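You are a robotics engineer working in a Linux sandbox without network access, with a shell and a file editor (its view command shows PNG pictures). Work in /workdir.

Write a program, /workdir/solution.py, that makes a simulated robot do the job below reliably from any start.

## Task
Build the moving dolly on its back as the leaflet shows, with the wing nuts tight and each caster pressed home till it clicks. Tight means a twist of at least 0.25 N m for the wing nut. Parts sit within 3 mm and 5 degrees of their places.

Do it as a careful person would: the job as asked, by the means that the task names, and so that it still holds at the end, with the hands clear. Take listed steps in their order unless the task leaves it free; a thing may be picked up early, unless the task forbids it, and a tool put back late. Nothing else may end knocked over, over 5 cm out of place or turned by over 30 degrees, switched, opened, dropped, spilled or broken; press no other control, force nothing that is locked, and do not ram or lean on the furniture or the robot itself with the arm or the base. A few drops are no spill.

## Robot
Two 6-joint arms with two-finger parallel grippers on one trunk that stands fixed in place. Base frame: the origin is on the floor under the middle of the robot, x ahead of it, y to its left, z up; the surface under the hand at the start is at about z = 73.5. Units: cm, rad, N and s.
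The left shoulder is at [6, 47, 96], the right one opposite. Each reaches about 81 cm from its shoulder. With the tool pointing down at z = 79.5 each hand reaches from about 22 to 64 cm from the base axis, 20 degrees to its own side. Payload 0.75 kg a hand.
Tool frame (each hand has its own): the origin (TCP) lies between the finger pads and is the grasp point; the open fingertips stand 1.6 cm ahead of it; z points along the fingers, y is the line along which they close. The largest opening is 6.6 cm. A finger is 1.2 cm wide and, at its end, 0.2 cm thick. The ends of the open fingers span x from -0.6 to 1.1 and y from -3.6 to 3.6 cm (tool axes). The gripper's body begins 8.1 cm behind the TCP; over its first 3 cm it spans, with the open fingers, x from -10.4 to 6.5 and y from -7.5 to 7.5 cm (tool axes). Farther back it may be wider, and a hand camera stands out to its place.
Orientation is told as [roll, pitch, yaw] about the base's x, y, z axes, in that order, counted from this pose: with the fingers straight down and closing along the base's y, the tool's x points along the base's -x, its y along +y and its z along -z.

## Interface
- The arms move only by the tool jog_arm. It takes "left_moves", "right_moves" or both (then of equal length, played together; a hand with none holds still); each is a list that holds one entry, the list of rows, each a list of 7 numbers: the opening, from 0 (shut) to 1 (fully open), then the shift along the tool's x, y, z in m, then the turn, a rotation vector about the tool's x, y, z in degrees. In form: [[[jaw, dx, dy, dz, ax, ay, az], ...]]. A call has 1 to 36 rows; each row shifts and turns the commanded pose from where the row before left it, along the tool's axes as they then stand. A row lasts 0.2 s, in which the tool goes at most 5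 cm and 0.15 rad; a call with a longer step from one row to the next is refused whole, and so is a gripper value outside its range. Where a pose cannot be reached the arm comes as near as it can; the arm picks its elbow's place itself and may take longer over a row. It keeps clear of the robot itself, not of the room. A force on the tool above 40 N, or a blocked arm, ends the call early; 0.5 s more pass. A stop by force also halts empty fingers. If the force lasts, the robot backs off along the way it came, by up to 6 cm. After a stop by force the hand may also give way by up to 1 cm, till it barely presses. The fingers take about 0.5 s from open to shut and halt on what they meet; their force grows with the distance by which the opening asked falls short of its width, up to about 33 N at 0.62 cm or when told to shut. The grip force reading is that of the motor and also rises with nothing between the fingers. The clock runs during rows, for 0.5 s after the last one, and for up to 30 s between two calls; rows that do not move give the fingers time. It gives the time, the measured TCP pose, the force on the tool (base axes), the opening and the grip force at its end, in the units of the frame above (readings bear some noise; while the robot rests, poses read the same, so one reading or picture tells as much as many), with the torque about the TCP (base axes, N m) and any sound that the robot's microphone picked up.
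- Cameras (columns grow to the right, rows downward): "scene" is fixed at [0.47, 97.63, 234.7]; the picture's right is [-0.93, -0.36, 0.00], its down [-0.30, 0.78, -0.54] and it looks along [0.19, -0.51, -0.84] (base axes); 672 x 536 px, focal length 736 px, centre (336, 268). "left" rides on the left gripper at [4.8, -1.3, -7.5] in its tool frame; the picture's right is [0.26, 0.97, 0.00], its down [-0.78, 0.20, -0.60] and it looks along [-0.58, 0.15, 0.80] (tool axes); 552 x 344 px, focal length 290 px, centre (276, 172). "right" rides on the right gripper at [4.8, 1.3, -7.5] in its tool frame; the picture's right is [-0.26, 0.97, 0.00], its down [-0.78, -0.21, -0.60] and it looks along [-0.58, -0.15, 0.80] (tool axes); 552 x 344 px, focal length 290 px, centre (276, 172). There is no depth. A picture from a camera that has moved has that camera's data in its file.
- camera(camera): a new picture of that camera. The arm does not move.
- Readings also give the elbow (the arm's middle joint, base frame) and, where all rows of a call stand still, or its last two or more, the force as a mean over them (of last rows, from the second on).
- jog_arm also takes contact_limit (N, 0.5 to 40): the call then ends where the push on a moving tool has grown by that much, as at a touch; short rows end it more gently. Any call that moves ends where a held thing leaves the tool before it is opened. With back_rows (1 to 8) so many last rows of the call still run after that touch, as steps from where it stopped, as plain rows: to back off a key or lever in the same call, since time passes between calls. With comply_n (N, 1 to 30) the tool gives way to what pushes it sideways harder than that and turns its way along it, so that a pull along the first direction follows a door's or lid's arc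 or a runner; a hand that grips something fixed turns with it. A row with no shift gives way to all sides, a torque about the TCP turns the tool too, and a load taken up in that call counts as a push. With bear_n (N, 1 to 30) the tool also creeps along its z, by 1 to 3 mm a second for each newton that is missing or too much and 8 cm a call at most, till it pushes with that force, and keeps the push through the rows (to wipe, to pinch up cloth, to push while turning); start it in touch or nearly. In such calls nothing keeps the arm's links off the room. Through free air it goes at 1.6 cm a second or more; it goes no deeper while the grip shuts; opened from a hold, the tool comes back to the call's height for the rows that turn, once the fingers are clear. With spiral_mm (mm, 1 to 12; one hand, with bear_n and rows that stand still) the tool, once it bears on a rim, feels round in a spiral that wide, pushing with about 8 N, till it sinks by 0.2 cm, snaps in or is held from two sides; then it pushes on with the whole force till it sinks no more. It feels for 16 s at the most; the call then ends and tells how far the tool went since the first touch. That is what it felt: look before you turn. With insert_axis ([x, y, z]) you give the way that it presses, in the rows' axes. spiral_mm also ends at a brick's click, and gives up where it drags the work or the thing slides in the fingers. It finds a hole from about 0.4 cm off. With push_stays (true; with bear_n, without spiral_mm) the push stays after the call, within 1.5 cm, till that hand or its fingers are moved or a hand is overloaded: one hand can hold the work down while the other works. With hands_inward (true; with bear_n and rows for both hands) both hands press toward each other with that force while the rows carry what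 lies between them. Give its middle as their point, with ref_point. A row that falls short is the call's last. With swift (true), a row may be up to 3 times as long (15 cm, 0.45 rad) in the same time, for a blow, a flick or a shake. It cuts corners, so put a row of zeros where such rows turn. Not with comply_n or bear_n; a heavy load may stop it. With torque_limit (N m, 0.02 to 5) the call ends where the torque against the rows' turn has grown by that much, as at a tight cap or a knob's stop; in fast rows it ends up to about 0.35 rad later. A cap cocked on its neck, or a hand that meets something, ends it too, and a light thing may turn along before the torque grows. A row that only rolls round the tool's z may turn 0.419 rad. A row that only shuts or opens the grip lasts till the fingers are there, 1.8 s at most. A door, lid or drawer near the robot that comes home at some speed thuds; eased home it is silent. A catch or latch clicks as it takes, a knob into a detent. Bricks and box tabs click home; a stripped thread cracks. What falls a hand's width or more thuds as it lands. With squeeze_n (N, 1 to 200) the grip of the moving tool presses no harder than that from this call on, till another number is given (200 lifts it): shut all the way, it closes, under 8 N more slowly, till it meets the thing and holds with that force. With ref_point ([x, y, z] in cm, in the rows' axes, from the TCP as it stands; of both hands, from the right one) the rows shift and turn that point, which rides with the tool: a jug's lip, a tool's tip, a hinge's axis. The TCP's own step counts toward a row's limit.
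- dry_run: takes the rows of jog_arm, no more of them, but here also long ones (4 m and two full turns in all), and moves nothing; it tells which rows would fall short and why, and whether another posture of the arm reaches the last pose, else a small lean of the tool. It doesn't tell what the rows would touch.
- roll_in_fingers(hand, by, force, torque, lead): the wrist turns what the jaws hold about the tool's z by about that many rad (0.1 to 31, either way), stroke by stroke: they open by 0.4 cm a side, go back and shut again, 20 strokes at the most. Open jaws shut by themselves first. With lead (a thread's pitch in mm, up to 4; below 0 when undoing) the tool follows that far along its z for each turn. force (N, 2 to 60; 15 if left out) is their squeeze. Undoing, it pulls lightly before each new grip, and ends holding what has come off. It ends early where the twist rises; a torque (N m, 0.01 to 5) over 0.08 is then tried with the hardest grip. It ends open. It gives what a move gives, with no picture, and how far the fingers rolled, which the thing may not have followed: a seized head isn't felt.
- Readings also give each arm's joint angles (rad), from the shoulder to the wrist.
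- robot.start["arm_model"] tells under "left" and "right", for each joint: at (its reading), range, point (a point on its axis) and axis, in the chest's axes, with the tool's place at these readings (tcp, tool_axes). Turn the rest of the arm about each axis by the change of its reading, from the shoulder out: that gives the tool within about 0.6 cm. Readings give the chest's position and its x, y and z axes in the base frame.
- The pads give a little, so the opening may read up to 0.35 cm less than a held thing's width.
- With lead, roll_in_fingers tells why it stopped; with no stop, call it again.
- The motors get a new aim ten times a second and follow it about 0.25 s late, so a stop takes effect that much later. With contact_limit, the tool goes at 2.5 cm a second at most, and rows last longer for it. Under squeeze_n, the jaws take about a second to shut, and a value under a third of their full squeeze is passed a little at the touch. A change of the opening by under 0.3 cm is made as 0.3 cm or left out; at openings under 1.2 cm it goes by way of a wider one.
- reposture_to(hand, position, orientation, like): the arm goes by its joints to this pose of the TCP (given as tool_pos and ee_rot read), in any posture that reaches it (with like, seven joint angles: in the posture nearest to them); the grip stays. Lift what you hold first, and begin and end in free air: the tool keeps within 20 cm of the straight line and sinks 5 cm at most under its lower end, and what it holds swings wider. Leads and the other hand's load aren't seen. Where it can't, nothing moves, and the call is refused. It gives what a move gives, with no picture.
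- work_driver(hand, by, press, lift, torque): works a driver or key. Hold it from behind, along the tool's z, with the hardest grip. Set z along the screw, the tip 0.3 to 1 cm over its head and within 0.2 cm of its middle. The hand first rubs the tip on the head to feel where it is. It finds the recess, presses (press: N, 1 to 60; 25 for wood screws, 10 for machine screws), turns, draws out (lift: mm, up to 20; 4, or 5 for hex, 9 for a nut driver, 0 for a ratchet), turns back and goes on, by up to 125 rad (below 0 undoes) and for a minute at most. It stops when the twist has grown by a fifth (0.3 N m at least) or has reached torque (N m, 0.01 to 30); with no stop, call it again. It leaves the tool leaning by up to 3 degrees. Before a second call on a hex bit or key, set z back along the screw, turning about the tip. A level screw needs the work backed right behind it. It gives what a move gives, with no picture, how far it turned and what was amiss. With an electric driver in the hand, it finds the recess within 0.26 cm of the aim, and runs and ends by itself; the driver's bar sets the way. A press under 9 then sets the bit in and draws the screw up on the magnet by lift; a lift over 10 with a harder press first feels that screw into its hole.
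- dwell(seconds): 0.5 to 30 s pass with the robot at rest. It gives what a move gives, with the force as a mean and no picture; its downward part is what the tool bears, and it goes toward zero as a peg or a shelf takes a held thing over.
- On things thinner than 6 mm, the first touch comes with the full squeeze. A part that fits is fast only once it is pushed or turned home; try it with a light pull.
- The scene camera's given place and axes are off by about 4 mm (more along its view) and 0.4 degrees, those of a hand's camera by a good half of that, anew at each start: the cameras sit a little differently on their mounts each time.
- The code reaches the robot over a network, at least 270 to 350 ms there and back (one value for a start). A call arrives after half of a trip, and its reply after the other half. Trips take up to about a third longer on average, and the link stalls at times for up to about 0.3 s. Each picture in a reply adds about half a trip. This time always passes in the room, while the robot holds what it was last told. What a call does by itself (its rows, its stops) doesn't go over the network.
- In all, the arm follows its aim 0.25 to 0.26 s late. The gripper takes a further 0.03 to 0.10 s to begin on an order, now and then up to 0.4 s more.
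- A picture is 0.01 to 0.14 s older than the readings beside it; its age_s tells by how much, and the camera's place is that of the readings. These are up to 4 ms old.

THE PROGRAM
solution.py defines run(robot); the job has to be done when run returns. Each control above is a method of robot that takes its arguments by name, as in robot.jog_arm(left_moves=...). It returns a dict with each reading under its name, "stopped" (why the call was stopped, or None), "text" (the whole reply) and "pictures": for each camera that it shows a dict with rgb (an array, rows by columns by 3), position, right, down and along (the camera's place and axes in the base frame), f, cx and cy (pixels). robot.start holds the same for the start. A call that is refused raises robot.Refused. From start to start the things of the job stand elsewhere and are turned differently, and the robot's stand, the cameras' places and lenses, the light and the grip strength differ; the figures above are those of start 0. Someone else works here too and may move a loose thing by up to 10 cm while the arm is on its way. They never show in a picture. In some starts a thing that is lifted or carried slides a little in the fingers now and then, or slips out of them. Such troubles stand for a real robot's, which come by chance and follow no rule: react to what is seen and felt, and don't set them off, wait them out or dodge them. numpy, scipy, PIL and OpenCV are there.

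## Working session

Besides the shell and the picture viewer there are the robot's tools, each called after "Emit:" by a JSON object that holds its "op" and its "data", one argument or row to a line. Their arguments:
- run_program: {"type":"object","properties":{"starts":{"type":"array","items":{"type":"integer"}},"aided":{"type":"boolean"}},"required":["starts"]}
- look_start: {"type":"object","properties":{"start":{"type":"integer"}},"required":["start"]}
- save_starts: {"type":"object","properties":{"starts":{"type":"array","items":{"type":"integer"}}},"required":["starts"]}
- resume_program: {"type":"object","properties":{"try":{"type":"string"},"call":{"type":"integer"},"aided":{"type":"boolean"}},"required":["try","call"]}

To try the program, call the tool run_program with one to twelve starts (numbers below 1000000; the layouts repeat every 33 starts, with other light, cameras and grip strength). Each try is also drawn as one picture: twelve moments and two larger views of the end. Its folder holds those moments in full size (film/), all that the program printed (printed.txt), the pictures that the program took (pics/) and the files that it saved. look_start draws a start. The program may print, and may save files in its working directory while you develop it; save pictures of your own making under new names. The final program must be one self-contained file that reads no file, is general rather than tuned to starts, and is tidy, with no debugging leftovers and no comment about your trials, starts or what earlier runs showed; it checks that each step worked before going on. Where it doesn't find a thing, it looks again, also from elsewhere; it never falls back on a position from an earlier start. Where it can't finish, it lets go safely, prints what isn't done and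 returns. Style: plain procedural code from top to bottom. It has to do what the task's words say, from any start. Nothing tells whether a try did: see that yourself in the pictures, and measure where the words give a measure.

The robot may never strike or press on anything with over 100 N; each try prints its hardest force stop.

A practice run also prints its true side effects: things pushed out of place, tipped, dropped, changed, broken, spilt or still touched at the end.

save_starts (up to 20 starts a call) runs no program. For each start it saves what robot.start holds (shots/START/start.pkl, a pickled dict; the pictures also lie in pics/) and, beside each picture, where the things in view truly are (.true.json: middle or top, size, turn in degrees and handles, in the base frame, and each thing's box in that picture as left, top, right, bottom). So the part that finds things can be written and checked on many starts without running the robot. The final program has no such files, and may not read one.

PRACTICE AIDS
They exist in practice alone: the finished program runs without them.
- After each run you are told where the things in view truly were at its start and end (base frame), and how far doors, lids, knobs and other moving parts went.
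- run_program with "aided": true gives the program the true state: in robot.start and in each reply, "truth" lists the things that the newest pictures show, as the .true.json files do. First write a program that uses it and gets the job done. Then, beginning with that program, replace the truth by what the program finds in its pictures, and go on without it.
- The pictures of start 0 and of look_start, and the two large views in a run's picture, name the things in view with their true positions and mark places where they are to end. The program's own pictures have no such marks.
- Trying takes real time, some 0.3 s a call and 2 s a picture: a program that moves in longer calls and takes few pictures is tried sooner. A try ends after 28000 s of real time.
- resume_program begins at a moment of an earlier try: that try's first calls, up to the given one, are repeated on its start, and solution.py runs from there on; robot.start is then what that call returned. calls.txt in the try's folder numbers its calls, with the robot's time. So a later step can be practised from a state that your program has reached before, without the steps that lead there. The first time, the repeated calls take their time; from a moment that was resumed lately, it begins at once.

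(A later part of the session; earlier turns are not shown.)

```bash
cd /workdir && cat src/p2_shapes.py src/p3_vision.py
```

```text
# ---------------------------------------------------------------- the shapes of things, as convex solids

TABLE, PINE, TEAK, BLUE, RED, STEEL, TYRE, HUB, HOLE, FINGER, PEG = range(11)
# Each material against the table: log brightness, red over green, green over blue.
TINT = np.array([[0, 0, 0], [-.15, .17, .38], [-.75, .38, .42], [-.5, -.5, -.5], [-.8, 1.0, -.05], [-.25, -.03, -.05],
                 [-1.1, -.05, -.08], [-.1, 0, 0], [-1.7, .3, .1], [-1.6, 0, 0], [-.5, .15, .25]])
NO_POINTS = np.zeros((0, 3))
ON_EDGE = rx(PI / 2)

DECK_TOP, STUD_X, STUD_Y, STUD_TOP, PEG_X, PEG_TOP = 1.74, 16.65, 4.2, 5.15, 8.52, 2.98
RAIL_TOP, BOSS_Y, BOSS_TOP = 2.67, 10.32, 4.1
WHEEL, STEM = (1.43, 0, 3.6), 2.87
STAND_TOP, STAND_HOLES = 3.4, (-11.15, -3.7, 3.7, 11.15)


def solid(corners, stuff, points=NO_POINTS, ways=NO_POINTS, cone=None):
    """A convex body, with points on its edges and the ways these edges run."""
    planes = ConvexHull(corners).equations
    planes = planes[np.unique(planes.round(4), axis=0, return_index=True)[1]]
    mid = (corners.min(0) + corners.max(0)) / 2
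    return dict(corners=corners, planes=planes, stuff=stuff, mid=mid, size=np.linalg.norm(corners - mid, axis=1).max(),
                points=points, ways=ways, cone=cone)


def loft(lower, upper, stuff, T=np.eye(4), gap=0.4):
    lower, upper = apply(T, lower), apply(T, upper)
    points, ways = [], []
    for a, b in [*zip(lower, np.roll(lower, 1, 0)), *zip(upper, np.roll(upper, 1, 0)), *zip(lower, upper)]:
        n = max(1, round(np.linalg.norm(b - a) / gap))
        points += [a + (b - a) * (k + 0.5) / n for k in range(n)]
        ways += [unit(b - a)] * n
    return [solid(np.vstack([lower, upper]), stuff, np.array(points), np.array(ways))]


def prism(corners, z0, z1, stuff, T=np.eye(4), gap=0.4):
    return loft([(*p, z0) for p in corners], [(*p, z1) for p in corners], stuff, T, gap)


def block(x0, x1, y0, y1, z0, z1, stuff, gap=0.5):
    return prism([(x0, y0), (x1, y0), (x1, y1), (x0, y1)], z0, z1, stuff, gap=gap)


def turned(profile, stuff, T=np.eye(4), n=24):
    """A body of revolution from its (radius, height) profile."""
    around = T @ rz(np.arange(n) * 2 * PI / n)
    solids = []
    for k, ((r0, z0), (r1, z1)) in enumerate(zip(profile, profile[1:])):
        rims = np.vstack([apply(around, [r0, 0, z0]), apply(around, [r1, 0, z1])])
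        first = n if k or z1 - z0 < 0.03 else 0
        solids.append(solid(rims, stuff, rims[first:], np.tile(around[:, :3, 1], (2, 1))[first:],
                            (T, r0, z0, r1, z1) if z1 - z0 > 0.1 else None))
    return solids


def spot(x, y, z, radius, stuff=HOLE, n=16):
    return turned([(radius, z - 0.01), (radius, z + 0.01)], stuff, shift(x, y), n)


def deck_shape():
    shape = block(-19, 19, -12.5, 12.5, 0, DECK_TOP, PINE, 0.8)
    for x in (-1, 1):
        shape += turned([(0.365, DECK_TOP), (0.365, PEG_TOP - 0.3), (0.28, PEG_TOP)], PEG, shift(x * PEG_X), 12)
        for y in (-1, 1):
            shape += turned([(0.33, DECK_TOP), (0.33, STUD_TOP)], STEEL, shift(x * STUD_X, y * STUD_Y), 12)
    return shape


def spine_shape():
    shape = block(-18.8, 18.8, -1.5, 1.5, -0.8, 0.8, BLUE)
    return shape + [s for x in (-PEG_X, PEG_X) for z in (-0.8, 0.8) for s in spot(x, 0, z, 0.4)]


def rail_shape():
    shape = (block(-2.28, 2.28, -1.73, 1.73, 1.6, RAIL_TOP, TEAK) + block(-2.28, 2.28, 1.73, 12.5, 0, RAIL_TOP, TEAK)
             + block(-2.28, 2.28, -12.5, -1.73, 0, RAIL_TOP, TEAK))
    for y in (-1, 1):
        shape += spot(0, y * STUD_Y, RAIL_TOP, 0.4)
        shape += turned([(1.1, RAIL_TOP), (1.1, BOSS_TOP - 0.02)], TEAK, shift(0, y * BOSS_Y))
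        shape += spot(0, y * BOSS_Y, BOSS_TOP - 0.01, 1.1, STEEL, 24) + spot(0, y * BOSS_Y, BOSS_TOP, 0.52)
    return shape


def nut_shape():
    shape = turned([(1.21, 0), (1.21, 0.2)], STEEL) + turned([(0.85, 0.2), (0.76, 1.19)], STEEL, n=20)
    wing = np.array([(0.7, 0.15), (1.93, 0.97), (2.12, 2.07), (1.72, 2.51), (1.2, 2.3), (0.65, 1.19)])
    for side in (-1, 1):
        shape += prism(wing * [side, 1], -0.17, 0.17, STEEL, ON_EDGE, 0.25)
    return shape + spot(0, 0, 1.19, 0.41) + spot(0, 0, 0, 0.41)


def ring_shape(n=24):
    wall = [(1.19, 0, -0.7), (2.5, 0, -0.7), (2.78, 0, -0.42), (2.78, 0, 0.42), (2.5, 0, 0.7), (1.19, 0, 0.7)]
    shape = []
    for k in range(n):
        here, there = rz(k * 2 * PI / n), rz((k + 1) * 2 * PI / n)
        shape.append(solid(np.vstack([apply(here, wall), apply(there, wall)]), RED, apply(here, wall),
                           np.tile(here[:3, 1], (len(wall), 1))))
    return shape


def caster_shape():
    axle = shift(*WHEEL) @ ON_EDGE
    shape = turned([(2.1, -0.95), (2.49, -0.58), (2.49, 0.58), (2.1, 0.95)], TYRE, axle, 40)
    shape += turned([(1.62, -0.97), (1.62, 0.97)], HUB, axle, 32)
    shape += turned([(0.3, -STEM), (0.47, 0.3 - STEM), (0.47, 0)], STEEL, n=12)
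    shape += turned([(1.68, 0), (1.8, 0.12), (1.8, 0.67), (1.68, 0.79)], STEEL)
    fork = [(-1.22, 0.79), (1.38, 0.79), (2.21, 3.51), (1.9, 4.31), (0.92, 4.28)]
    for side in (-1, 1):
        shape += prism(fork, side * 1.11, side * 1.29, STEEL, ON_EDGE, 0.3)
    return shape


def stand_shape():
    return block(-3, 3, -14, 14, 0, STAND_TOP, PINE, 0.7) + [s for y in STAND_HOLES for s in spot(0, y, STAND_TOP, 0.55)]


def finger_shape(side):
    mirror = np.array([1, side, 1])
    tip = np.array([(-0.19, 0, 1.59), (0.78, 0, 1.59), (0.78, 0.2, 1.59), (-0.19, 0.2, 1.59)])
    root = np.array([(-2.31, 0.58, -4.3), (1.98, 0.58, -4.3), (1.98, 2.78, -4.3), (-2.31, 2.78, -4.3)])
    shape = loft(root * mirror, tip * mirror, FINGER, gap=0.15)
    for profile in (((-2.31, -4.3), (2.3, -4.3), (-1.5, -8), (1, -8)),
                    ((2.3, -4.2), (3.1, -4.8), (3.35, -5.3), (3.25, -5.9), (2.7, -6.4), (1, -8), (0, -5))):
        shape.append(solid(np.array([(x, y, z) for x, z in profile for y in (0.7, 2.5)]) * mirror, FINGER))
    return shape


SHAPES = dict(deck=deck_shape(), spine=spine_shape(), rail=rail_shape(), nut=nut_shape(), ring=ring_shape(),
              caster=caster_shape(), stand=stand_shape(), finger=finger_shape(1), thumb=finger_shape(-1))
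CORNERS = {kind: np.vstack([s['corners'] for s in shape]) for kind, shape in SHAPES.items()}
RADIUS = {kind: np.linalg.norm(corners, axis=1).max() for kind, corners in CORNERS.items()}


def new_thing(kind, T):
    return dict(kind=kind, T=T, seat=None, held=None)


def fingers_at(tool, width):
    return [new_thing('finger', tool @ shift(0, width / 2)), new_thing('thumb', tool @ shift(0, -width / 2))]


def without(things, *gone):
    return [t for t in things if not any(t is g for g in gone)]


# ---------------------------------------------------------------- fitting shapes to the edges in pictures

OPPONENT = np.array([[.33, .34, .33], [2, -2, 0], [0, 2, -2.]])


def square(R):
    u, _, v = np.linalg.svd(R)
    return u @ v


def view_of(picture):
    axes = np.array([picture['right'], picture['down'], picture['along']]).T
    return dict(T=frame(square(axes), picture['position']), f=picture['f'], fingers=[],
                centre=np.array([picture['cx'], picture['cy']]) - 0.5, rgb=picture['rgb'],
                image=cv2.GaussianBlur(picture['rgb'].astype(np.float32), (0, 0), 0.6))


def project(view, points):
    p = apply(inv(view['T']), points)
    return p[..., :2] / np.maximum(p[..., 2:], 1e-3) * view['f'] + view['centre']


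def rays_of(view, pixels):
    flat = (np.asarray(pixels, float) - view['centre']) / view['f']
    return unit(np.concatenate([flat, np.ones(flat.shape[:-1] + (1,))], axis=-1)) @ view['T'][:3, :3].T


def aimed_at(rays, mid, size):
    return np.flatnonzero(rays @ mid > np.sqrt(mid @ mid - size ** 2)) if mid @ mid > size ** 2 else np.arange(len(rays))


def cast(eye, rays, things):
    """For each ray the depth, material, face normal and number of the thing that it meets first."""
    depth, stuff = np.full(len(rays), 1e4), np.full(len(rays), TABLE)
    face, owner = np.zeros((len(rays), 3)), np.full(len(rays), -1)
    for k, thing in enumerate(things):
        near = aimed_at(rays, thing['T'][:3, 3] - eye, RADIUS[thing['kind']])
        origin, ways = apply(inv(thing['T']), eye), rays[near] @ thing['T'][:3, :3]
        for s in SHAPES[thing['kind']] if len(near) else []:
            some = aimed_at(ways, s['mid'] - origin, s['size'])
            if not len(some):
                continue
            slope = ways[some] @ s['planes'][:, :3].T + 1e-12
            at = -(s['planes'][:, :3] @ origin + s['planes'][:, 3]) / slope
            entries = np.where(slope < 0, at, -1e9)
            first, entry, some = entries.argmax(1), entries.max(1), near[some]
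            hit = (entry < np.where(slope > 0, at, 1e9).min(1)) & (entry > 0) & (entry < depth[some])
            some = some[hit]
            depth[some], stuff[some], owner[some] = entry[hit], s['stuff'], k
            face[some] = s['planes'][first[hit], :3] @ thing['T'][:3, :3].T
    return depth, stuff, face, owner


def outline(thing, eye):
    """Points on a thing's edges and on the limbs of its round bodies, with the ways these run."""
    points, ways = [], []
    for s in SHAPES[thing['kind']]:
        points.append(s['points'])
        ways.append(s['ways'])
        if s['cone']:
            T, r0, z0, r1, z1 = s['cone']
            x, y, z = apply(inv(thing['T'] @ T), eye)
            half = np.arccos(np.clip((r0 + (r1 - r0) * (z - z0) / (z1 - z0)) / np.hypot(x, y), -1, 1))
            n = max(1, round((z1 - z0) / 0.25))
            for a in np.arctan2(y, x) + np.array([half, -half]) if 0 < half < PI else []:
                low, high = apply(T, [[r0 * np.cos(a), r0 * np.sin(a), z0], [r1 * np.cos(a), r1 * np.sin(a), z1]])
                points.append(low + (high - low) * (np.arange(n)[:, None] + 0.5) / n)
                ways.append(np.tile(unit(high - low), (n, 1)))
    return apply(thing['T'], np.vstack(points)), np.vstack(ways) @ thing['T'][:3, :3].T


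def edges(view, used, others, reach):
    """The visible edge points of the used things, and how well the picture shows such an edge across each."""
    eye, (height, width) = view['T'][:3, 3], view['image'].shape[:2]
    things = used + without(others + view['fingers'], *used)
    lines = [outline(thing, eye) for thing in used]
    who = np.concatenate([np.full(len(points), k) for k, (points, _) in enumerate(lines)])
    points, ways = np.vstack([p for p, _ in lines]), np.vstack([w for _, w in lines])
    pixels, depth = project(view, points), (points - eye) @ view['T'][:3, 2]
    along = project(view, points + 0.01 * ways) - pixels
    ok = (depth > 1) & (pixels > 3).all(1) & (pixels < [width - 4, height - 4]).all(1) & (abs(along).sum(1) > 1e-4)
    points, who, pixels, along, depth = points[ok], who[ok], pixels[ok], unit(along[ok]), depth[ok]
    across = along @ [[0, 1], [-1, 0]]
    probes = np.vstack([pixels + k * across for k in (0, -1.1, 1.1, -4, 4)])
    far, stuff, face, owner = (a.reshape(5, len(points), *a.shape[1:]) for a in cast(eye, rays_of(view, probes), things))
    fingers = used[0]['kind'] == 'finger'
    crease = ((face[1] * face[2]).sum(1) < 0.75) | (abs(far[1] - far[2]) > 0.6 + 0.02 * depth)
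    ok = (far[0] > np.linalg.norm(points - eye, axis=1) - 0.12) & ((owner[1] == who) | (owner[2] == who))
    ok &= (stuff[1] != stuff[2]) if fingers else ((stuff[1] != stuff[2]) | crease) & (stuff != FINGER).all(0)
    if not ok.any():
        return None
    points, who, pixels, along, depth, across = (a[ok] for a in (points, who, pixels, along, depth, across))
    before, after = stuff[1, ok], stuff[2, ok]
    track = pixels[:, None] + np.arange(-reach - 1, reach + 1.01, 0.5)[:, None] * across[:, None]
    profile = sum(cv2.remap(view['image'], (track + k * along[:, None]).astype(np.float32), None, cv2.INTER_LINEAR,
                            borderMode=cv2.BORDER_REPLICATE) for k in (-1, 0, 1)) / 3
    slope = (profile[:, 2:] - profile[:, :-2]) / (cv2.blur(profile, (13, 1))[:, 1:-1] + 25) @ OPPONENT.T
    step = (TINT[after] - TINT[before]) * [1, 2, 2]
    step[((before == STEEL) | (after == STEEL)) & (abs(step[:, 0]) < 0.7) | (before + after == TABLE + PINE), 0] = 0
    sure = np.linalg.norm(step, axis=1) > 0.35
    score = np.where(sure[:, None], np.einsum('psc,pc->ps', slope, unit(step)), abs(slope[..., 0])).clip(0)
    pull = np.c_[across, -(across * (pixels - view['centre'])).sum(1) / view['f']] * (view['f'] / depth)[:, None]
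    return dict(points=points, who=who, pixels=pixels, score=score, weight=np.where(sure, 1.0, 0.35),
                pull=pull @ view['T'][:3, :3].T)


def ridges(score, offsets, near, width):
    """For each edge point the best ridge of its score near a given offset: where it lies and how clear it is."""
    mid = score[:, 1:-1]
    strength = mid / (mid + 0.06) * (mid >= score[:, :-2]) * (mid > score[:, 2:])
    j = (np.sqrt(mid) * strength * np.exp(-0.5 * ((offsets[1:-1] - near[:, None]) / width) ** 2)).argmax(1)
    i = np.arange(len(j))
    a, b, c = score[i, j], score[i, j + 1], score[i, j + 2]
    return offsets[j + 1] + 0.25 * (a - c) / np.minimum(a - 2 * b + c, -1e-9) * (strength[i, j] > 0), strength[i, j]


def rough_step(found, A, moved, reach):
    """A random search for the motion that lays the most edge points on edges of the picture."""
    soft = found['score'] / (found['score'] + 0.12) * found['weight'][:, None]
    pool, spread = np.zeros((1, A.shape[1])), 1.0
    for blur in (reach / 5, reach / 8, reach / 12, reach / 20):
        field = cv2.GaussianBlur(cv2.dilate(soft, np.ones((1, 2 * int(blur) + 1))), (0, 1), max(blur, 1.5))
        field[:, [0, -1]] = 0
        tries = np.vstack([pool, pool[RANDOM.integers(len(pool), size=1000)] + spread * RANDOM.normal(size=(1000, A.shape[1]))])
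        at = np.clip(((tries @ A.T + reach + 0.5) * 2 + 0.5).astype(int), 0, field.shape[1] - 1)
        value = field[np.arange(len(A)), at].mean(1) - 0.002 * ((tries + moved) ** 2).sum(1)
        pool, spread = tries[np.argsort(-value)[:20]], spread * 0.4
    return pool[0]


def fit(views, used, others, freedoms, reaches=(8, 4, 2.5)):
    """Moves the used things till their edges lie on those in the views.

    A freedom is (things that move together, frame of that motion, spread of its six parts). Each used thing gets
    its 'match' (the share of its visible edge that is found) and 'seen' (how much edge is visible).
    Returns the covariance of the motions, or None where too little is in view."""
    spread = np.concatenate([f[2] for f in freedoms])
    moved = np.zeros(len(spread))
    for thing in used:
        thing.update(match=0.0, seen=0.0)
    for reach in reaches:
        found = [e for e in (edges(view, used, others, reach) for view in views) if e]
        if sum(len(e['who']) for e in found) < 8:
            return None
        found = {key: np.concatenate([e[key] for e in found]) for key in found[0]}
        columns = []
        for members, P, _ in freedoms:
            moves = np.array([any(thing is m for m in members) for thing in used])[found['who'], None]
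            columns += [moves * found['pull'] @ P[:3, :3],
                        moves * np.cross(found['points'] - P[:3, 3], found['pull']) @ P[:3, :3]]
        A, offsets = np.hstack(columns) * spread, np.arange(-reach - 0.5, reach + 0.51, 0.5)
        x, width = np.zeros(len(spread)), reach / 2
        if reach > 12:
            x, width = rough_step(found, A, moved, reach), max(reach / 8, 1.5)
        for _ in range(6):
            at, strength = ridges(found['score'], offsets, A @ x, width)
            trust = found['weight'] * strength / (1 + ((at - A @ x) / (0.6 * width)) ** 2) ** 2 / max(width, 1) ** 2
            stiffness = (A.T * trust) @ A + np.eye(len(x))
            x, width = np.linalg.solve(stiffness, (A.T * trust) @ at - moved), max(width * 0.75, 0.8)
        moved += x
        for (members, P, _), six in zip(freedoms, (x * spread).reshape(-1, 6)):
            for thing in members:
                thing['T'] = P @ motion(six) @ inv(P) @ thing['T']
    good = (abs(at - A @ x) < 1.2) & (strength > 0.35)
    for k, thing in enumerate(used):
        weight = found['weight'] * (found['who'] == k)
        thing.update(seen=weight.sum(), match=(weight * good).sum() / max(weight.sum(), 1e-6))
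    STATE['drawn'] = dict(pixels=found['pixels'], good=good)  # DEV
    return np.linalg.inv(stiffness) * np.outer(spread, spread)
```

```bash
cd /workdir && cat src/p4_room.py src/p5_moves.py
```

```text
# ---------------------------------------------------------------- free room round the hand

CELL, MAP_ORIGIN, MAP_SIZE, MAP_LEVELS, FAR_ENOUGH = 0.25, np.array([8.0, -72.0]), np.array([320, 576]), 72, 8.0
PLATFORM_X, PLATFORM_Z = 17.5, 83.7
LEAFLET_HALF, LEAFLET_HEIGHT, LEAFLET_SLOPE = 21.0, 26.6, 0.545


def hand_cloud():
    """Points on the hand as (x, y, z, the way they move on opening, padding)."""
    points = []
    for z in (1.59, 1.2, 0.7, 0.1, -0.6, -1.5, -2.8, -4.3):
        k = (1.59 - z) / 5.89
        x0, x1, inner, outer = -0.19 - 2.12 * k, 0.78 + 1.2 * k, 0.58 * k, 0.2 + 2.58 * k
        for side in (-1, 1):
            points += [(x, side * y, z, side, 0.4 * k) for x, y in
                       ((x0, inner), (x1, inner), (x0, outer), (x1, outer), ((x0 + x1) / 2, outer))]
    points += [(3.3, side * y, -5.3, side, 0.4) for y in (0.7, 2.5) for side in (-1, 1)]
    points += [(x, y, -8.1, 0, 0.4) for x in (-3, 0, 3) for y in (-7.5, -4, 0, 4, 7.5)]
    points += [(x, y, z, 0, 0.8) for x, z in ((-6, -9), (-10.4, -9), (-10.4, -14)) for y in (-2.4, 2.4)]
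    points += [(6.3, y, z, 0, 0.5) for y in (-2.2, 2.2) for z in (-7.2, -9.2)]
    points += [(0, 0, z, 0, 3.8) for z in (-14, -18, -22)]
    return np.array(points)


def body_cloud(kind):
    points = np.vstack([s['points'] for s in SHAPES[kind]])
    return points[np.unique(np.floor(points / 0.9), axis=0, return_index=True)[1]]


HAND_CLOUD = hand_cloud()
CLOUDS = {kind: body_cloud(kind) for kind in SHAPES}


def cells_of(points):
    cells = ((points[..., :2] - MAP_ORIGIN) / CELL + 0.5).astype(np.int32)
    return cells[..., 0].clip(0, MAP_SIZE[0] - 1), cells[..., 1].clip(0, MAP_SIZE[1] - 1)


def room_of(things, steep):
    """A height map of the things and, level by level, the distance to them; height counts steep times."""
    tops = np.full(MAP_SIZE, TABLE_Z, np.float32)
    for thing in things:
        i, j = cells_of(apply(thing['T'], CORNERS[thing['kind']]))
        i, j = (a.ravel() for a in np.meshgrid(np.arange(i.min(), i.max() + 1), np.arange(j.min(), j.max() + 1)))
        eye = thing['T'][:3, 3] + [0, 0, 500]
        rays = unit(np.c_[MAP_ORIGIN + CELL * np.c_[i, j], np.full(len(i), TABLE_Z + 2)] - eye)
        tops[i, j] = np.maximum(tops[i, j], eye[2] + cast(eye, rays, [thing])[0] * rays[:, 2])
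    gaps, below = [], np.full(MAP_SIZE, FAR_ENOUGH, np.float32)
    for level in TABLE_Z + 0.05 + CELL * np.arange(MAP_LEVELS):
        below = np.minimum(below + steep * CELL, FAR_ENOUGH)
        if level < tops.max():
            below = np.minimum(below, CELL * (cv2.distanceTransform((tops <= level).astype(np.uint8), cv2.DIST_L2, 5) - 0.5))
        gaps.append(below)
    return dict(tops=tops, gaps=np.array(gaps), steep=steep)


def platform_gap(points):
    x, y, z = np.moveaxis(points, -1, 0)
    return np.minimum(np.maximum(x - PLATFORM_X, z - PLATFORM_Z), np.maximum(np.hypot(x - 6, abs(y) - 47) - 7.5, z - 101))


def gap_at(room, points):
    """How far points are from anything."""
    i, j = cells_of(points)
    level = ((points[..., 2] - TABLE_Z) / CELL + 0.5).astype(np.int32).clip(0, MAP_LEVELS - 1)
    gap = np.minimum(room['gaps'][level, i, j], room['steep'] * (points[..., 2] - room['tops'][i, j]))
    x, y, z = np.moveaxis(apply(inv(STATE['leaflet']), points), -1, 0)
    leaflet = np.maximum(np.maximum(0.88 * (LEAFLET_SLOPE * z - x), abs(y) - LEAFLET_HALF), z - LEAFLET_HEIGHT)
    return np.minimum(np.minimum(gap, leaflet - 1.0), platform_gap(points))


def hand_points(tools, opening):
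    points = HAND_CLOUD[:, :3] + np.asarray(opening)[..., None, None] / 2 * HAND_CLOUD[:, 3:4] * [0, 1, 0]
    return apply(tools, points)


def hand_gap(room, hand, q, opening):
    """The hand's least gap. The robot also keeps off its platform by the motors' reckoning."""
    gap = np.minimum(gap_at(room, hand_points(tool_at(hand, q), opening) - HAND_CLOUD[:, 4:] * [0, 0, 0.5]),
                     platform_gap(hand_points(forward(hand, q), opening)) + 0.3)
    return (gap - HAND_CLOUD[:, 4]).min(axis=-1)


def room_for(*free, steep=3):
    """The room among all things but the given ones and those in a hand."""
    return room_of([t for t in without(STATE['things'], *free) if not t['held'] and t['T'] is not None], steep)


# ---------------------------------------------------------------- moving the arms

FULL_OPEN = 6.6
WEIGHT = dict(spine=1.8, rail=2.3, nut=0.1, ring=0.3, caster=1.2)
PLAY = np.array([2.0, 5.5, 3.4, 2.6, 2.5, 2.6]) / 1000
GIVE = np.array([2.2, 2.2, 2.2, 10, 10, 10]) / 1000
SHOWS_FRICTION = np.array([False, True, True, True, True, False])


def take_reading(reply):
    for hand in SIDE:
        told = frame(Rotation.from_euler('xyz', reply[hand + '_ee_rot']).as_matrix(), reply[hand + '_tool_pos']) @ DOWN
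        STATE[hand].update(q=inverse(hand, told), width=reply[hand + '_width'], grasp=reply[hand + '_grasp_force'],
                           force=np.array(reply[hand + '_force']), torque=np.array(reply[hand + '_wrist_torque']))
    for thing in STATE['things']:
        if thing['held']:
            thing['T'] = tool_of(thing['held']) @ thing['grip']


def held_by(hand):
    return next((thing for thing in STATE['things'] if thing['held'] == hand), None)


def load_of(hand):
    return WEIGHT[held_by(hand)['kind']] if held_by(hand) else 0.0


def slack_of(hand, q):
    """How far each joint sags under gravity, and the play that friction leaves it to either side of that."""
    links, load = chain(hand, q), load_of(hand)
    elbow, wrist, tool = (((links[k] - links[0])[..., :3, 3] * links[0][..., :3, 0]).sum(-1) for k in (2, 3, 5))
    outer, sag = 0.328 * (wrist - elbow) + 0.246 * (tool - wrist), np.zeros(np.shape(q))
    sag[..., 1] = (0.447 * elbow + outer + 0.04 * load * tool) / 1000
    sag[..., 2] = (0.86 * outer + 0.04 * load * (tool - elbow)) / 1000
    return sag, PLAY + sag * [0, 0.43, 0.29, 0, 0, 0]


def felt_way(hand):
    """Where each joint stands in its play, by the motors' torques: from -1 to 1 in free air, beyond that in touch."""
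    arm = STATE[hand]
    links, (sag, play) = chain(hand, arm['q']), slack_of(hand, arm['q'])
    wrist, tool, lift = links[3][:3, 3], links[5][:3, 3], [0, 0, load_of(hand)]
    torque = np.array([(T[:3, 2] * SIDE[hand] if k in (0, 3, 5) else -T[:3, 1]) @
                       (arm['torque'] + (np.cross(wrist - T[:3, 3], arm['force']) + np.cross(tool - T[:3, 3], lift)) / 100)
                       for k, T in enumerate(links)]) + sag * [0, 29, 15, 0, 0, 0]
    friction = np.array([0.5, 0.31 + 66 * sag[1], 0.66, 0.07, 0.16, 0.08])
    way = (torque / friction).clip(-1, 1)
    return np.where(SHOWS_FRICTION | (abs(way) == 1), way + (torque - way * friction) * GIVE / play, 0)


def order_for(hand, q, way):
    sag, play = slack_of(hand, q)
    return forward(hand, q - sag + play * way)


def rest_for(hand, orders):
    """Where the joints come to rest in free air on a straight move to each of these orders."""
    q, asked = STATE[hand]['q'], inverse(hand, orders)
    sag, play = slack_of(hand, asked)
    return q.clip(asked + sag - play, asked + sag + play)


def send(hand, steps, opening=None, touching=False, **options):
    """Plays steps (shift and rotation vector in the tool's axes), then works out what the motors now aim at."""
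    arm = STATE[hand]
    if opening is not None:
        arm['opening'] = float(np.clip(opening, 0, FULL_OPEN))
    for first in range(0, len(steps), 36):
        some, before = np.array(steps[first:first + 36], float), arm['q']
        rows = np.c_[np.full(len(some), arm['opening'] / FULL_OPEN), some[:, :3] / 100, np.degrees(some[:, 3:])]
        reply = STATE['robot'].jog_arm(**{hand + '_moves': [rows.tolist()]}, **options)
        take_reading(reply)
        reply['short'] = 'out of reach' in reply['text']
        for step in some:
            arm['order'] = arm['order'] @ motion(step)
        expected = rest_for(hand, arm['order'])  # DEV
        if reply['stopped'] or reply['short']:
            break
    (sag, play), felt, moved = slack_of(hand, arm['q']), felt_way(hand), arm['q'] - before
    way = (inverse(hand, arm['order']) + sag - arm['q']) / play
    if reply['stopped'] or reply['short'] or 'bear_n' in options:
        way = felt
    elif not touching:
        trust = SHOWS_FRICTION * (1.0 if abs(moved[:5]).max() > 0.15 else 0.5)
        way = (1 - trust) * way.clip(-1, 1) + trust * felt.clip(-1, 1)
        way = np.where((abs(moved) > 0.003) & (abs(moved) < 0.15) & (way * moved > 0), np.sign(moved), way)
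    arm.update(way=way, order=order_for(hand, arm['q'], way))
    trace_reply(hand, reply, expected, felt)  # DEV
    return reply


def went_through(reply):
    return not (reply['stopped'] or reply['short'])


def drive(hand, path, opening=None, **options):
    """Runs the joints along a path, leading each by its sag and play."""
    arm = STATE[hand]
    q, way, order, steps = arm['q'], arm['way'].clip(-1, 1), arm['order'], []
    for target in path:
        way, q = np.clip(way + (target - q) / 0.0015, -1, 1), target
        six = six_of(inv(order) @ order_for(hand, q, way))
        n = int(max(np.linalg.norm(six[:3]) / 4.5, np.linalg.norm(six[3:]) / 0.14)) + 1
        poses = np.array([order @ motion(six * k / n) for k in range(n + 1)])
        steps, order = steps + list(six_of(inv(poses[:-1]) @ poses[1:])), poses[-1]
    return send(hand, steps, opening, **options)


def glide(hand, T, step=1.5, **options):
    """Takes the tool to T in a straight line; False where that is out of reach or the call was stopped."""
    path = joints_for(hand, line(tool_of(hand), T, step))
    if path[:, 2].min() < 0.3 or path[:, 4].min() < 0.12 or abs(path[:, 5]).max() > 3.04:
        return False
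    return went_through(drive(hand, path, **options))


def shove(hand, by, step=0.4, **options):
    """Shifts the order by so much in the base's axes, without turning it."""
    n = int(np.linalg.norm(by) / step) + 1
    return send(hand, [np.r_[by @ STATE[hand]['order'][:3, :3] / n, 0, 0, 0]] * n, **options)


def nudge(hand, T, point=(0, 0, 1), step=0.4, **options):
    """Brings a point of the tool to where T has it by a plain shift, which the arm follows best."""
    goal = apply(T, point)
    best = goal - apply(tool_of(hand), point)
    for spread in (0.6, 0.25, 0.1, 0.04):
        tries = np.vstack([best, best + spread * RANDOM.normal(size=(300, 3))])
        off = apply(tool_at(hand, rest_for(hand, shift(*tries.T) @ STATE[hand]['order'])), point) - goal
        best = tries[(np.linalg.norm(off * [1, 1, 0.5], axis=1) + 0.03 * np.linalg.norm(tries, axis=1)).argmin()]
    went_through(shove(hand, best, step, **options))
    off = apply(tool_of(hand), point) - goal
    trace('nudged', off)  # DEV
    return off


def settle(hand, T, point=(0, 0, 1), across=0.08, height=0.15, tries=4):
    """Nudges till the point reads close to where T has it."""
    off = apply(tool_of(hand), point) - apply(T, point)
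    for _ in range(tries):
        if np.hypot(*off[:2]) < across and abs(off[2]) < height:
            break
        off = nudge(hand, T, point)
    return abs(off).max() < 0.5


def work_jaws(hand, opening, **options):
    return send(hand, np.zeros((2, 6)), opening, **options)


def roll(hand, angle, pace=0.4, **options):
    """Turns the wrist's last joint alone; a positive angle is clockwise, seen from the arm."""
    n = int(abs(angle) / pace) + 1
    return send(hand, [np.zeros(6)] * ('opening' in options) + [[0, 0, 0, 0, 0, angle / n]] * n, **options)


def joint_line(hand, qa, qb):
    tools = forward(hand, np.linspace(qa, qb, 9))
    steps = six_of(inv(tools[:-1]) @ tools[1:])
    n = int(8 * max(np.linalg.norm(steps[:, :3], axis=1).max() / 3.2, np.linalg.norm(steps[:, 3:], axis=1).max() / 0.12)) + 1
    return np.linspace(qa, qb, n + 1)[1:]


def raised(hand, q, z):
    """The arm's joints with the tool at least at height z, drawn in as far as the reach needs."""
    T = tool_at(hand, q)
    inward = unit(np.array([6, 47 * SIDE[hand]]) - T[:2, 3])
    for draw in (0, 1, 2, 4, 6):
        up = joints_for(hand, shift(*(inward * draw), max(z - T[2, 3], 0)) @ T)
        if up[2] > 0.4:
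            break
    return up.clip(np.minimum(JOINT_LOW, q), np.maximum(JOINT_HIGH, q))


def path_gaps(room, hand, path, opening):
    gaps, load = hand_gap(room, hand, path, opening), held_by(hand)
    if load:
        gaps = np.minimum(gaps, gap_at(room, apply(tool_at(hand, path) @ load['grip'], CLOUDS[load['kind']])).min(axis=-1))
    return gaps


def travel(hand, T, opening=None):
    """Takes the tool to T over the things on the table, by the lowest way that leaves room."""
    arm, room = STATE[hand], room_for(steep=1)
    qa, qb = arm['q'], joints_for(hand, T)
    width = max(arm['width'], opening or 0)
    best = (-np.inf, None)
    for z in (0, 82, 84, 86, 89, 92, 96, 101):
        for draw in (0, 0.25, -0.25):
            ua, ub = raised(hand, qa, z), raised(hand, qb, z)
            middle = (ua + ub) / 2 + draw * np.array([0, -1, 1, 0, 0, 0])
            stops = [qa, ua, middle.clip(JOINT_LOW, JOINT_HIGH), ub, qb]
            path = np.vstack([joint_line(hand, a, b) for a, b in zip(stops, stops[1:]) if abs(a - b).max() > 1e-4] + [[qb]])
            fine = np.vstack([[qa], np.linspace(np.vstack([[qa], path[:-1]]), path, 4, axis=1)[:, 1:].reshape(-1, 6)])
            gaps, tools = path_gaps(room, hand, fine, width), tool_at(hand, fine)
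            needed = np.minimum(gaps[0] + 0.5 * apart(tools, tools[0]), gaps[-1] + 0.5 * apart(tools, tools[-1])) - 0.4
            spare = (gaps - np.minimum(needed, 2.2)).min()
            if spare > best[0]:
                best = (spare, path)
            if spare >= 0:
                break
        if spare >= 0:
            break
    trace('travel', hand, z, draw, round(best[0], 2), len(best[1]))  # DEV
    return went_through(drive(hand, best[1], opening))


def park(hand):
    if not STATE[hand]['parked']:
        travel(hand, shift(27, 52 * SIDE[hand], 100) @ DOWN, FULL_OPEN)
        STATE[hand]['parked'] = True


def take_turn(hand):
    """One arm works at a time; the other waits at its own side."""
    park('left' if hand == 'right' else 'right')
    STATE[hand]['parked'] = False
```

```bash
cd /workdir && cat src/p6_looks.py src/p7_plans.py
```

```text
# ---------------------------------------------------------------- looking

ERROR_SPREAD = np.array([.006] * 3 + [.035] * 3 + [.7] * 3 + [.06] * 3 + [.004] * 3)


def told_mount(hand):
    s = SIDE[hand]
    return frame(square(np.array([[0.2558 * s, -0.7756, -0.5771], [0.9667, 0.2054 * s, 0.1525 * s], [0, -0.597, 0.8023]])),
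                 [4.77, -1.26 * s, -7.52])


def find_mount(hand, picture):
    """Where the camera truly sits on the hand, from the open fingers in its picture."""
    view = dict(view_of(picture), T=told_mount(hand))
    fingers = fingers_at(np.eye(4), STATE[hand]['width'])
    fit([view], fingers, [], [(fingers, view['T'], [0.2] * 3 + [0.003] * 3)], (20, 8, 4))
    trace('mount', hand, [round(f['match'], 2) for f in fingers])  # DEV
    return shift(0, STATE[hand]['width'] / 2) @ inv(fingers[0]['T']) @ view['T']


def look(camera):
    view = view_of(STATE['robot'].camera(camera=camera)['pictures'][camera])
    if camera in SIDE:
        view['q'] = inverse(camera, view['T'] @ inv(told_mount(camera)))
        view['tool'] = tool_at(camera, view['q'])
        view.update(T=view['tool'] @ STATE[camera]['mount'], fingers=fingers_at(view['tool'], STATE[camera]['width']))
    return view


def placed():
    return [thing for thing in STATE['things'] if thing['T'] is not None]


def assembly():
    return [STATE['deck']] + [thing for thing in STATE['things'] if thing['seat'] is not None]


def move_assembly(T):
    change = T @ inv(STATE['deck']['T'])
    for thing in assembly():
        thing['T'] = change @ thing['T']


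def flat_at(x, y, yaw):
    return shift(x, y, TABLE_Z) @ rz(yaw)


def level_assembly():
    T = STATE['deck']['T']
    move_assembly(flat_at(T[0, 3], T[1, 3], yaw_of(T)))


def solve_errors(sights):
    """Both arms' errors and the deck's place, from where each picture puts its hand over the deck."""
    T = STATE['deck']['T']
    spread = np.r_[ERROR_SPREAD, ERROR_SPREAD, 3, 3, 0.2]
    start = np.r_[np.zeros(30), T[0, 3], T[1, 3], yaw_of(T)]

    def misfit(x):
        values, rows = start + x * spread, [x]
        for errors, hand in zip((values[:15], values[15:30]), SIDE):
            own = [s for s in sights if s['hand'] == hand]
            if own:
                eyes = tool_at(hand, np.array([s['q'] for s in own]), errors) @ STATE[hand]['mount']
                off = six_of(inv(eyes) @ flat_at(*values[30:]) @ inv(np.array([s['deck'] for s in own])))
                off = np.einsum('nij,nj->ni', np.array([s['weight'] for s in own]), off)
                rows.append((off / (1 + (off ** 2).sum(1, keepdims=True) / 25) ** 0.25).ravel())
        return np.concatenate(rows)

    result = least_squares(misfit, np.zeros(33), max_nfev=40)
    values = start + result.x * spread
    STATE['left']['errors'], STATE['right']['errors'] = values[:15], values[15:30]
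    move_assembly(flat_at(*values[30:]))
    return np.linalg.norm(result.fun[33:].reshape(-1, 6), axis=1)


def sight_deck(hand, sights):
    """Adds to the sights where the deck lies in the hand's camera."""
    view, deck = look(hand), STATE['deck']
    known = sum(s['hand'] == hand for s in sights)
    for spread, reaches in (([0.5] * 3 + [0.015] * 3, (20, 8, 4, 2.5)), ([1] * 3 + [0.04] * 3, (48, 12, 6, 3)),
                            ([2] * 3 + [0.06] * 3, (80, 24, 8, 3)))[known < 2:]:
        seen = dict(deck)
        doubt = fit([view], [seen], without(placed(), deck), [([seen], view['T'], spread)], reaches)
        trace_view('sight', view, seen)  # DEV
        if doubt is not None and seen['match'] > 0.72 and seen['seen'] > 50:
            doubt = doubt + np.diag([0.03] * 3 + [0.0012] * 3) ** 2
            sights.append(dict(hand=hand, q=view['q'], deck=inv(view['T']) @ seen['T'],
                               weight=np.linalg.cholesky(np.linalg.inv(doubt)).T))
            off = solve_errors(sights)
            trace('errors', off.round(1), STATE[hand]['errors'].round(3))  # DEV
            return True
    return False


def viewpoint(hand, target, distance, heading, tilt, roll=0.0):
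    """A tool pose whose camera has the target in the part of its picture that the fingers leave free."""
    return shift(*target) @ rz(heading) @ ry(-tilt) @ DOWN @ rz(roll) @ shift(-4.8 + 0.4 * distance, 0, 7.5 - distance)


def calibrate(hand, sights):
    """Looks at the deck from postures that differ in every joint."""
    s, wanted = SIDE[hand], len(sights) + 8
    take_turn(hand)
    room = room_for(steep=1)
    x, y = STATE['deck']['T'][:2, 3]
    n = 600
    poses = np.array([viewpoint(hand, (x + a, y + s * b, 75), d, -s * heading, tilt, roll) for a, b, d, heading, tilt, roll in
                      RANDOM.uniform([-8, 2, 21, -1, -0.25, -1.2], [4, 16, 30, 2.2, 0.5, 1.2], (n, 6))])
    q = joints_for(hand, poses)
    ok = in_range(q) & (q[:, 2] > 0.55) & (q[:, 4] > 0.5) & (abs(q[:, 5]) < 2.6) & (poses[:, 2, 3] > 87)
    ok &= hand_gap(room, hand, q, FULL_OPEN) > 2
    q, used = q[ok], [STATE[hand]['q']]
    for _ in range(14):
        scale = np.array([2, 2, 1.5, 1.5, 1.5, 0.7])
        novelty = np.linalg.norm((q[:, None] - np.array(used)) * scale, axis=2).min(1)
        used.append(q[np.argmax(novelty - 0.35 * abs(q - STATE[hand]['q']).max(1))])
        travel(hand, tool_at(hand, used[-1]), FULL_OPEN)
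        sight_deck(hand, sights)
        if len(sights) == wanted:
            break
    return len(sights) > wanted - 4


# ---------------------------------------------------------------- choosing hands, grasps and places to hand over

PINCH = (0.3, 0, 1.14)
TO_PINCH = shift(*np.negative(PINCH))
WIDTH = dict(spine=3.0, rail=4.56, nut=1.66, ring=5.56, caster=4.98)
BACK_OFF = 4.5
SET_DOWN_COST = 5.0
HALF_TURNS, ALL_ROUND = rz(np.array([0, PI])), rz(np.arange(24) * PI / 12)
ALIKE = dict(spine=HALF_TURNS, rail=HALF_TURNS, nut=HALF_TURNS, ring=ALL_ROUND, caster=np.eye(4)[None])
ALIKE_IN_SEAT = dict(ALIKE, nut=ALL_ROUND, caster=ALL_ROUND)


def resting(kind, up):
    """The pose of a thing that lies on a top with its own direction up pointing upward."""
    T = frame(Rotation.align_vectors([[0, 0, 1]], [up])[0].as_matrix(), 0)
    return shift(z=-apply(T, CORNERS[kind])[:, 2].min()) @ T


RESTS = {kind: [resting(kind, (0, 0, 1))] for kind in ('deck', 'stand', 'spine', 'rail', 'nut', 'ring')}
RESTS['caster'] = [resting('caster', (-0.18, side * 0.98, -0.08)) for side in (1, -1)]


def depth_in(kind, points):
    return np.max([-(points @ s['planes'][:, :3].T + s['planes'][:, 3]).max(axis=-1) for s in SHAPES[kind]], axis=0)


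def grasps_of(kind):
    """The ways to hold a part: the tool's pose on it, the opening to come with, and a cost."""
    tilts = np.radians([0, 10, -10, 20, -20, 32, -32, 44, -44])
    if kind == 'spine':
        ways = [(shift(x, 0, 0.1) @ ry(t), 0.1 * x * x) for x in (0, 2, -2, 4, -4) for t in tilts]
    elif kind == 'rail':
        ways = [(shift(0, y, 1.6 if y else 2.4) @ rz(PI / 2) @ ry(t), 0.15 * y * y) for y in (0, 3, -3) for t in tilts]
    elif kind == 'nut':
        ways = [(shift(-0.25, 0, 0.85) @ ry(t), 0) for t in tilts]
    elif kind == 'ring':
        ways = [(shift(z=0.15) @ ry(t), 0) for t in tilts]
    else:
        ways = [(shift(*WHEEL) @ ry(round_wheel) @ rx(t) @ rz(flip * PI / 2) @ shift(z=-0.35), abs(round_wheel))
                for round_wheel in np.radians([0, 17, -17, 34, 50]) for flip in (1, -1)
                for t in np.radians([0, 20, -20, 42, -42, 52, -52, 70, -70, 86, -86, 106, -106, 126, -126])]
    grasps = [(T @ DOWN @ TO_PINCH, min(WIDTH[kind] + spare, FULL_OPEN), cost + extra)
              for T, cost in ways for spare, extra in ((1.4, 0), (0.75, 1.2))]
    grasps = [g for g in grasps if depth_in(kind, hand_points(g[0], g[1])).max() < -0.1]
    return dict(zip(('T', 'opening', 'cost'), map(np.array, zip(*grasps))))


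GRASPS = {kind: grasps_of(kind) for kind in WIDTH}


def strain(q):
    """The cost of coming near the ends of the joints' ranges."""
    margin = np.minimum(q - JOINT_LOW, JOINT_HIGH - q)
    return 2.5 * np.exp(-margin.clip(0) / [0.1, 0.08, 0.12, 0.2, 0.2, 0.15]).sum(axis=-1)


def pose_costs(room, hand, tools, openings, rise=BACK_OFF):
    """What it costs to work at these tool poses; infinite where one is out of reach or has no room."""
    shape, tools = tools.shape[:-2], tools.reshape(-1, 4, 4)
    openings, costs = np.broadcast_to(openings, shape).ravel(), np.full(len(tools), np.inf)
    some = np.flatnonzero(tools[:, 2, 2] < -0.55)
    q, back, up = (joints_for(hand, T) for T in (tools[some], tools[some] @ shift(z=-BACK_OFF), shift(z=rise) @ tools[some]))
    ok = in_range(q) & in_range(back) & in_range(up + [0, 0, 0.08, 0, 0, 0])
    some, q, back = some[ok], q[ok], back[ok]
    for part in np.array_split(np.arange(len(some)), len(some) // 2000 + 1):
        gap = hand_gap(room, hand, q[part], openings[some[part]])
        part, gap = part[gap > 0.1], gap[gap > 0.1]
        for k in (0.3, 0.65, 1):
            gap = np.minimum(gap, hand_gap(room, hand, q[part] + k * (back[part] - q[part]), openings[some[part]]))
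        lean = PI - lean_of(tools[some[part]])
        costs[some[part]] = np.where(gap > 0.1, 5 * np.exp((0.1 - gap) / 0.3) + strain(q[part]) + 2 * lean ** 2, np.inf)
    return costs.reshape(shape)


def grasp_costs(room, kind, poses):
    """Costs by hand, pose and grasp."""
    grasps = GRASPS[kind]
    return np.array([pose_costs(room, hand, poses[..., None, :, :] @ grasps['T'], grasps['opening']) for hand in SIDE]) + grasps['cost']


def seat_costs(room, kind, seat):
    costs = grasp_costs(room, kind, STATE['deck']['T'] @ seat @ ALIKE_IN_SEAT[kind]).min(axis=1)
    if kind == 'nut':
        costs[:, lean_of(GRASPS[kind]['T'] @ DOWN) > 0.05] = np.inf
    return costs


def spare_places(room, kind):
    """Poses on the deck or the table where a part can lie free and steady."""
    deck = STATE['deck']['T']
    spots = [apply(deck, (x, y, 0)) for x in (-11, -7.5, -4, 0, 4, 7.5, 11) for y in (-8.4, -7, -5, 5, 7, 8.4)]
    spots += [(x, y, 0) for x in np.arange(24, 58, 5.5) for y in np.arange(-56, 50, 6.0)]
    turns = rz(yaw_of(deck) + np.arange(dict(ring=1, caster=12).get(kind, 6)) * PI / 6)
    spots = np.array(spots)
    spots[:, 2] = room['tops'][cells_of(spots)]
    spots = spots[(spots[:, 2] < TABLE_Z + 0.05) | (abs(spots[:, 2] - TABLE_Z - DECK_TOP) < 0.05)]
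    poses = (shift(*spots.T)[:, None, None] @ turns[:, None] @ np.array(RESTS[kind])).reshape(-1, 4, 4)
    top = np.repeat(spots[:, 2], len(poses) // len(spots))[:, None]
    points = apply(poses, CLOUDS[kind])
    under = np.linalg.norm(CLOUDS[kind][:, :2], axis=1) < 7.5
    steady = (abs(room['tops'][cells_of(points[:, under])] - top) < 0.05).all(axis=1) & (points[..., 1].min(axis=1) > -59)
    points[..., 2] = top + 0.6
    gaps = gap_at(room, points).min(axis=1)
    poses, gaps = poses[steady & (gaps > 0.7)], gaps[steady & (gaps > 0.7)]
    some = np.argsort(abs(poses[:, 1, 3] + 8) + RANDOM.uniform(0, 45, len(poses)))[:360]
    return poses[some], 3 * np.exp((0.7 - gaps[some]) / 0.4)


def ways_on(room, kind, seat):
    """For each hand and grasp: the cost of going straight to the seat, and of going by each spare place."""
    straight = seat_costs(room, kind, seat)
    places, place_costs = spare_places(room, kind)
    at_place = grasp_costs(room, kind, places[:, None] @ ALIKE[kind]).min(axis=2)
    onward = straight
    for _ in range(2):
        from_place = (at_place + onward[:, None]).min(axis=(0, 2), initial=np.inf)
        by_place = at_place + (from_place + place_costs + SET_DOWN_COST)[:, None]
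        onward = np.minimum(straight, by_place.min(axis=1, initial=np.inf))
    return dict(straight=straight, by_place=by_place, onward=onward, places=places)


def best_grasp(thing, ways):
    """The cheapest first move for a thing: (cost, hand, number of the grasp, the turn of the thing it goes with)."""
    kind = thing['kind']
    costs = grasp_costs(room_for(thing), kind, thing['T'] @ ALIKE[kind]) + ways['onward'][:, None]
    h, alike, g = np.unravel_index(costs.argmin(), costs.shape)
    return costs.min(), list(SIDE)[h], g, ALIKE[kind][alike]


def seats_of(kind):
    """A kind's seats on the deck, the right end and the far side first."""
    top = DECK_TOP + RAIL_TOP
    corners = [(x, y) for x in (1, -1) for y in (1, -1)]
    return dict(spine=[shift(z=DECK_TOP + 0.8)], rail=[shift(x * STUD_X, 0, DECK_TOP) for x in (1, -1)],
                nut=[shift(x * STUD_X, y * STUD_Y, top) for x, y in corners],
                ring=[shift(x * STUD_X, y * BOSS_Y, top + 0.7) for x, y in corners],
                caster=[shift(x * STUD_X, y * BOSS_Y, DECK_TOP + BOSS_TOP) for x, y in corners])[kind]
```

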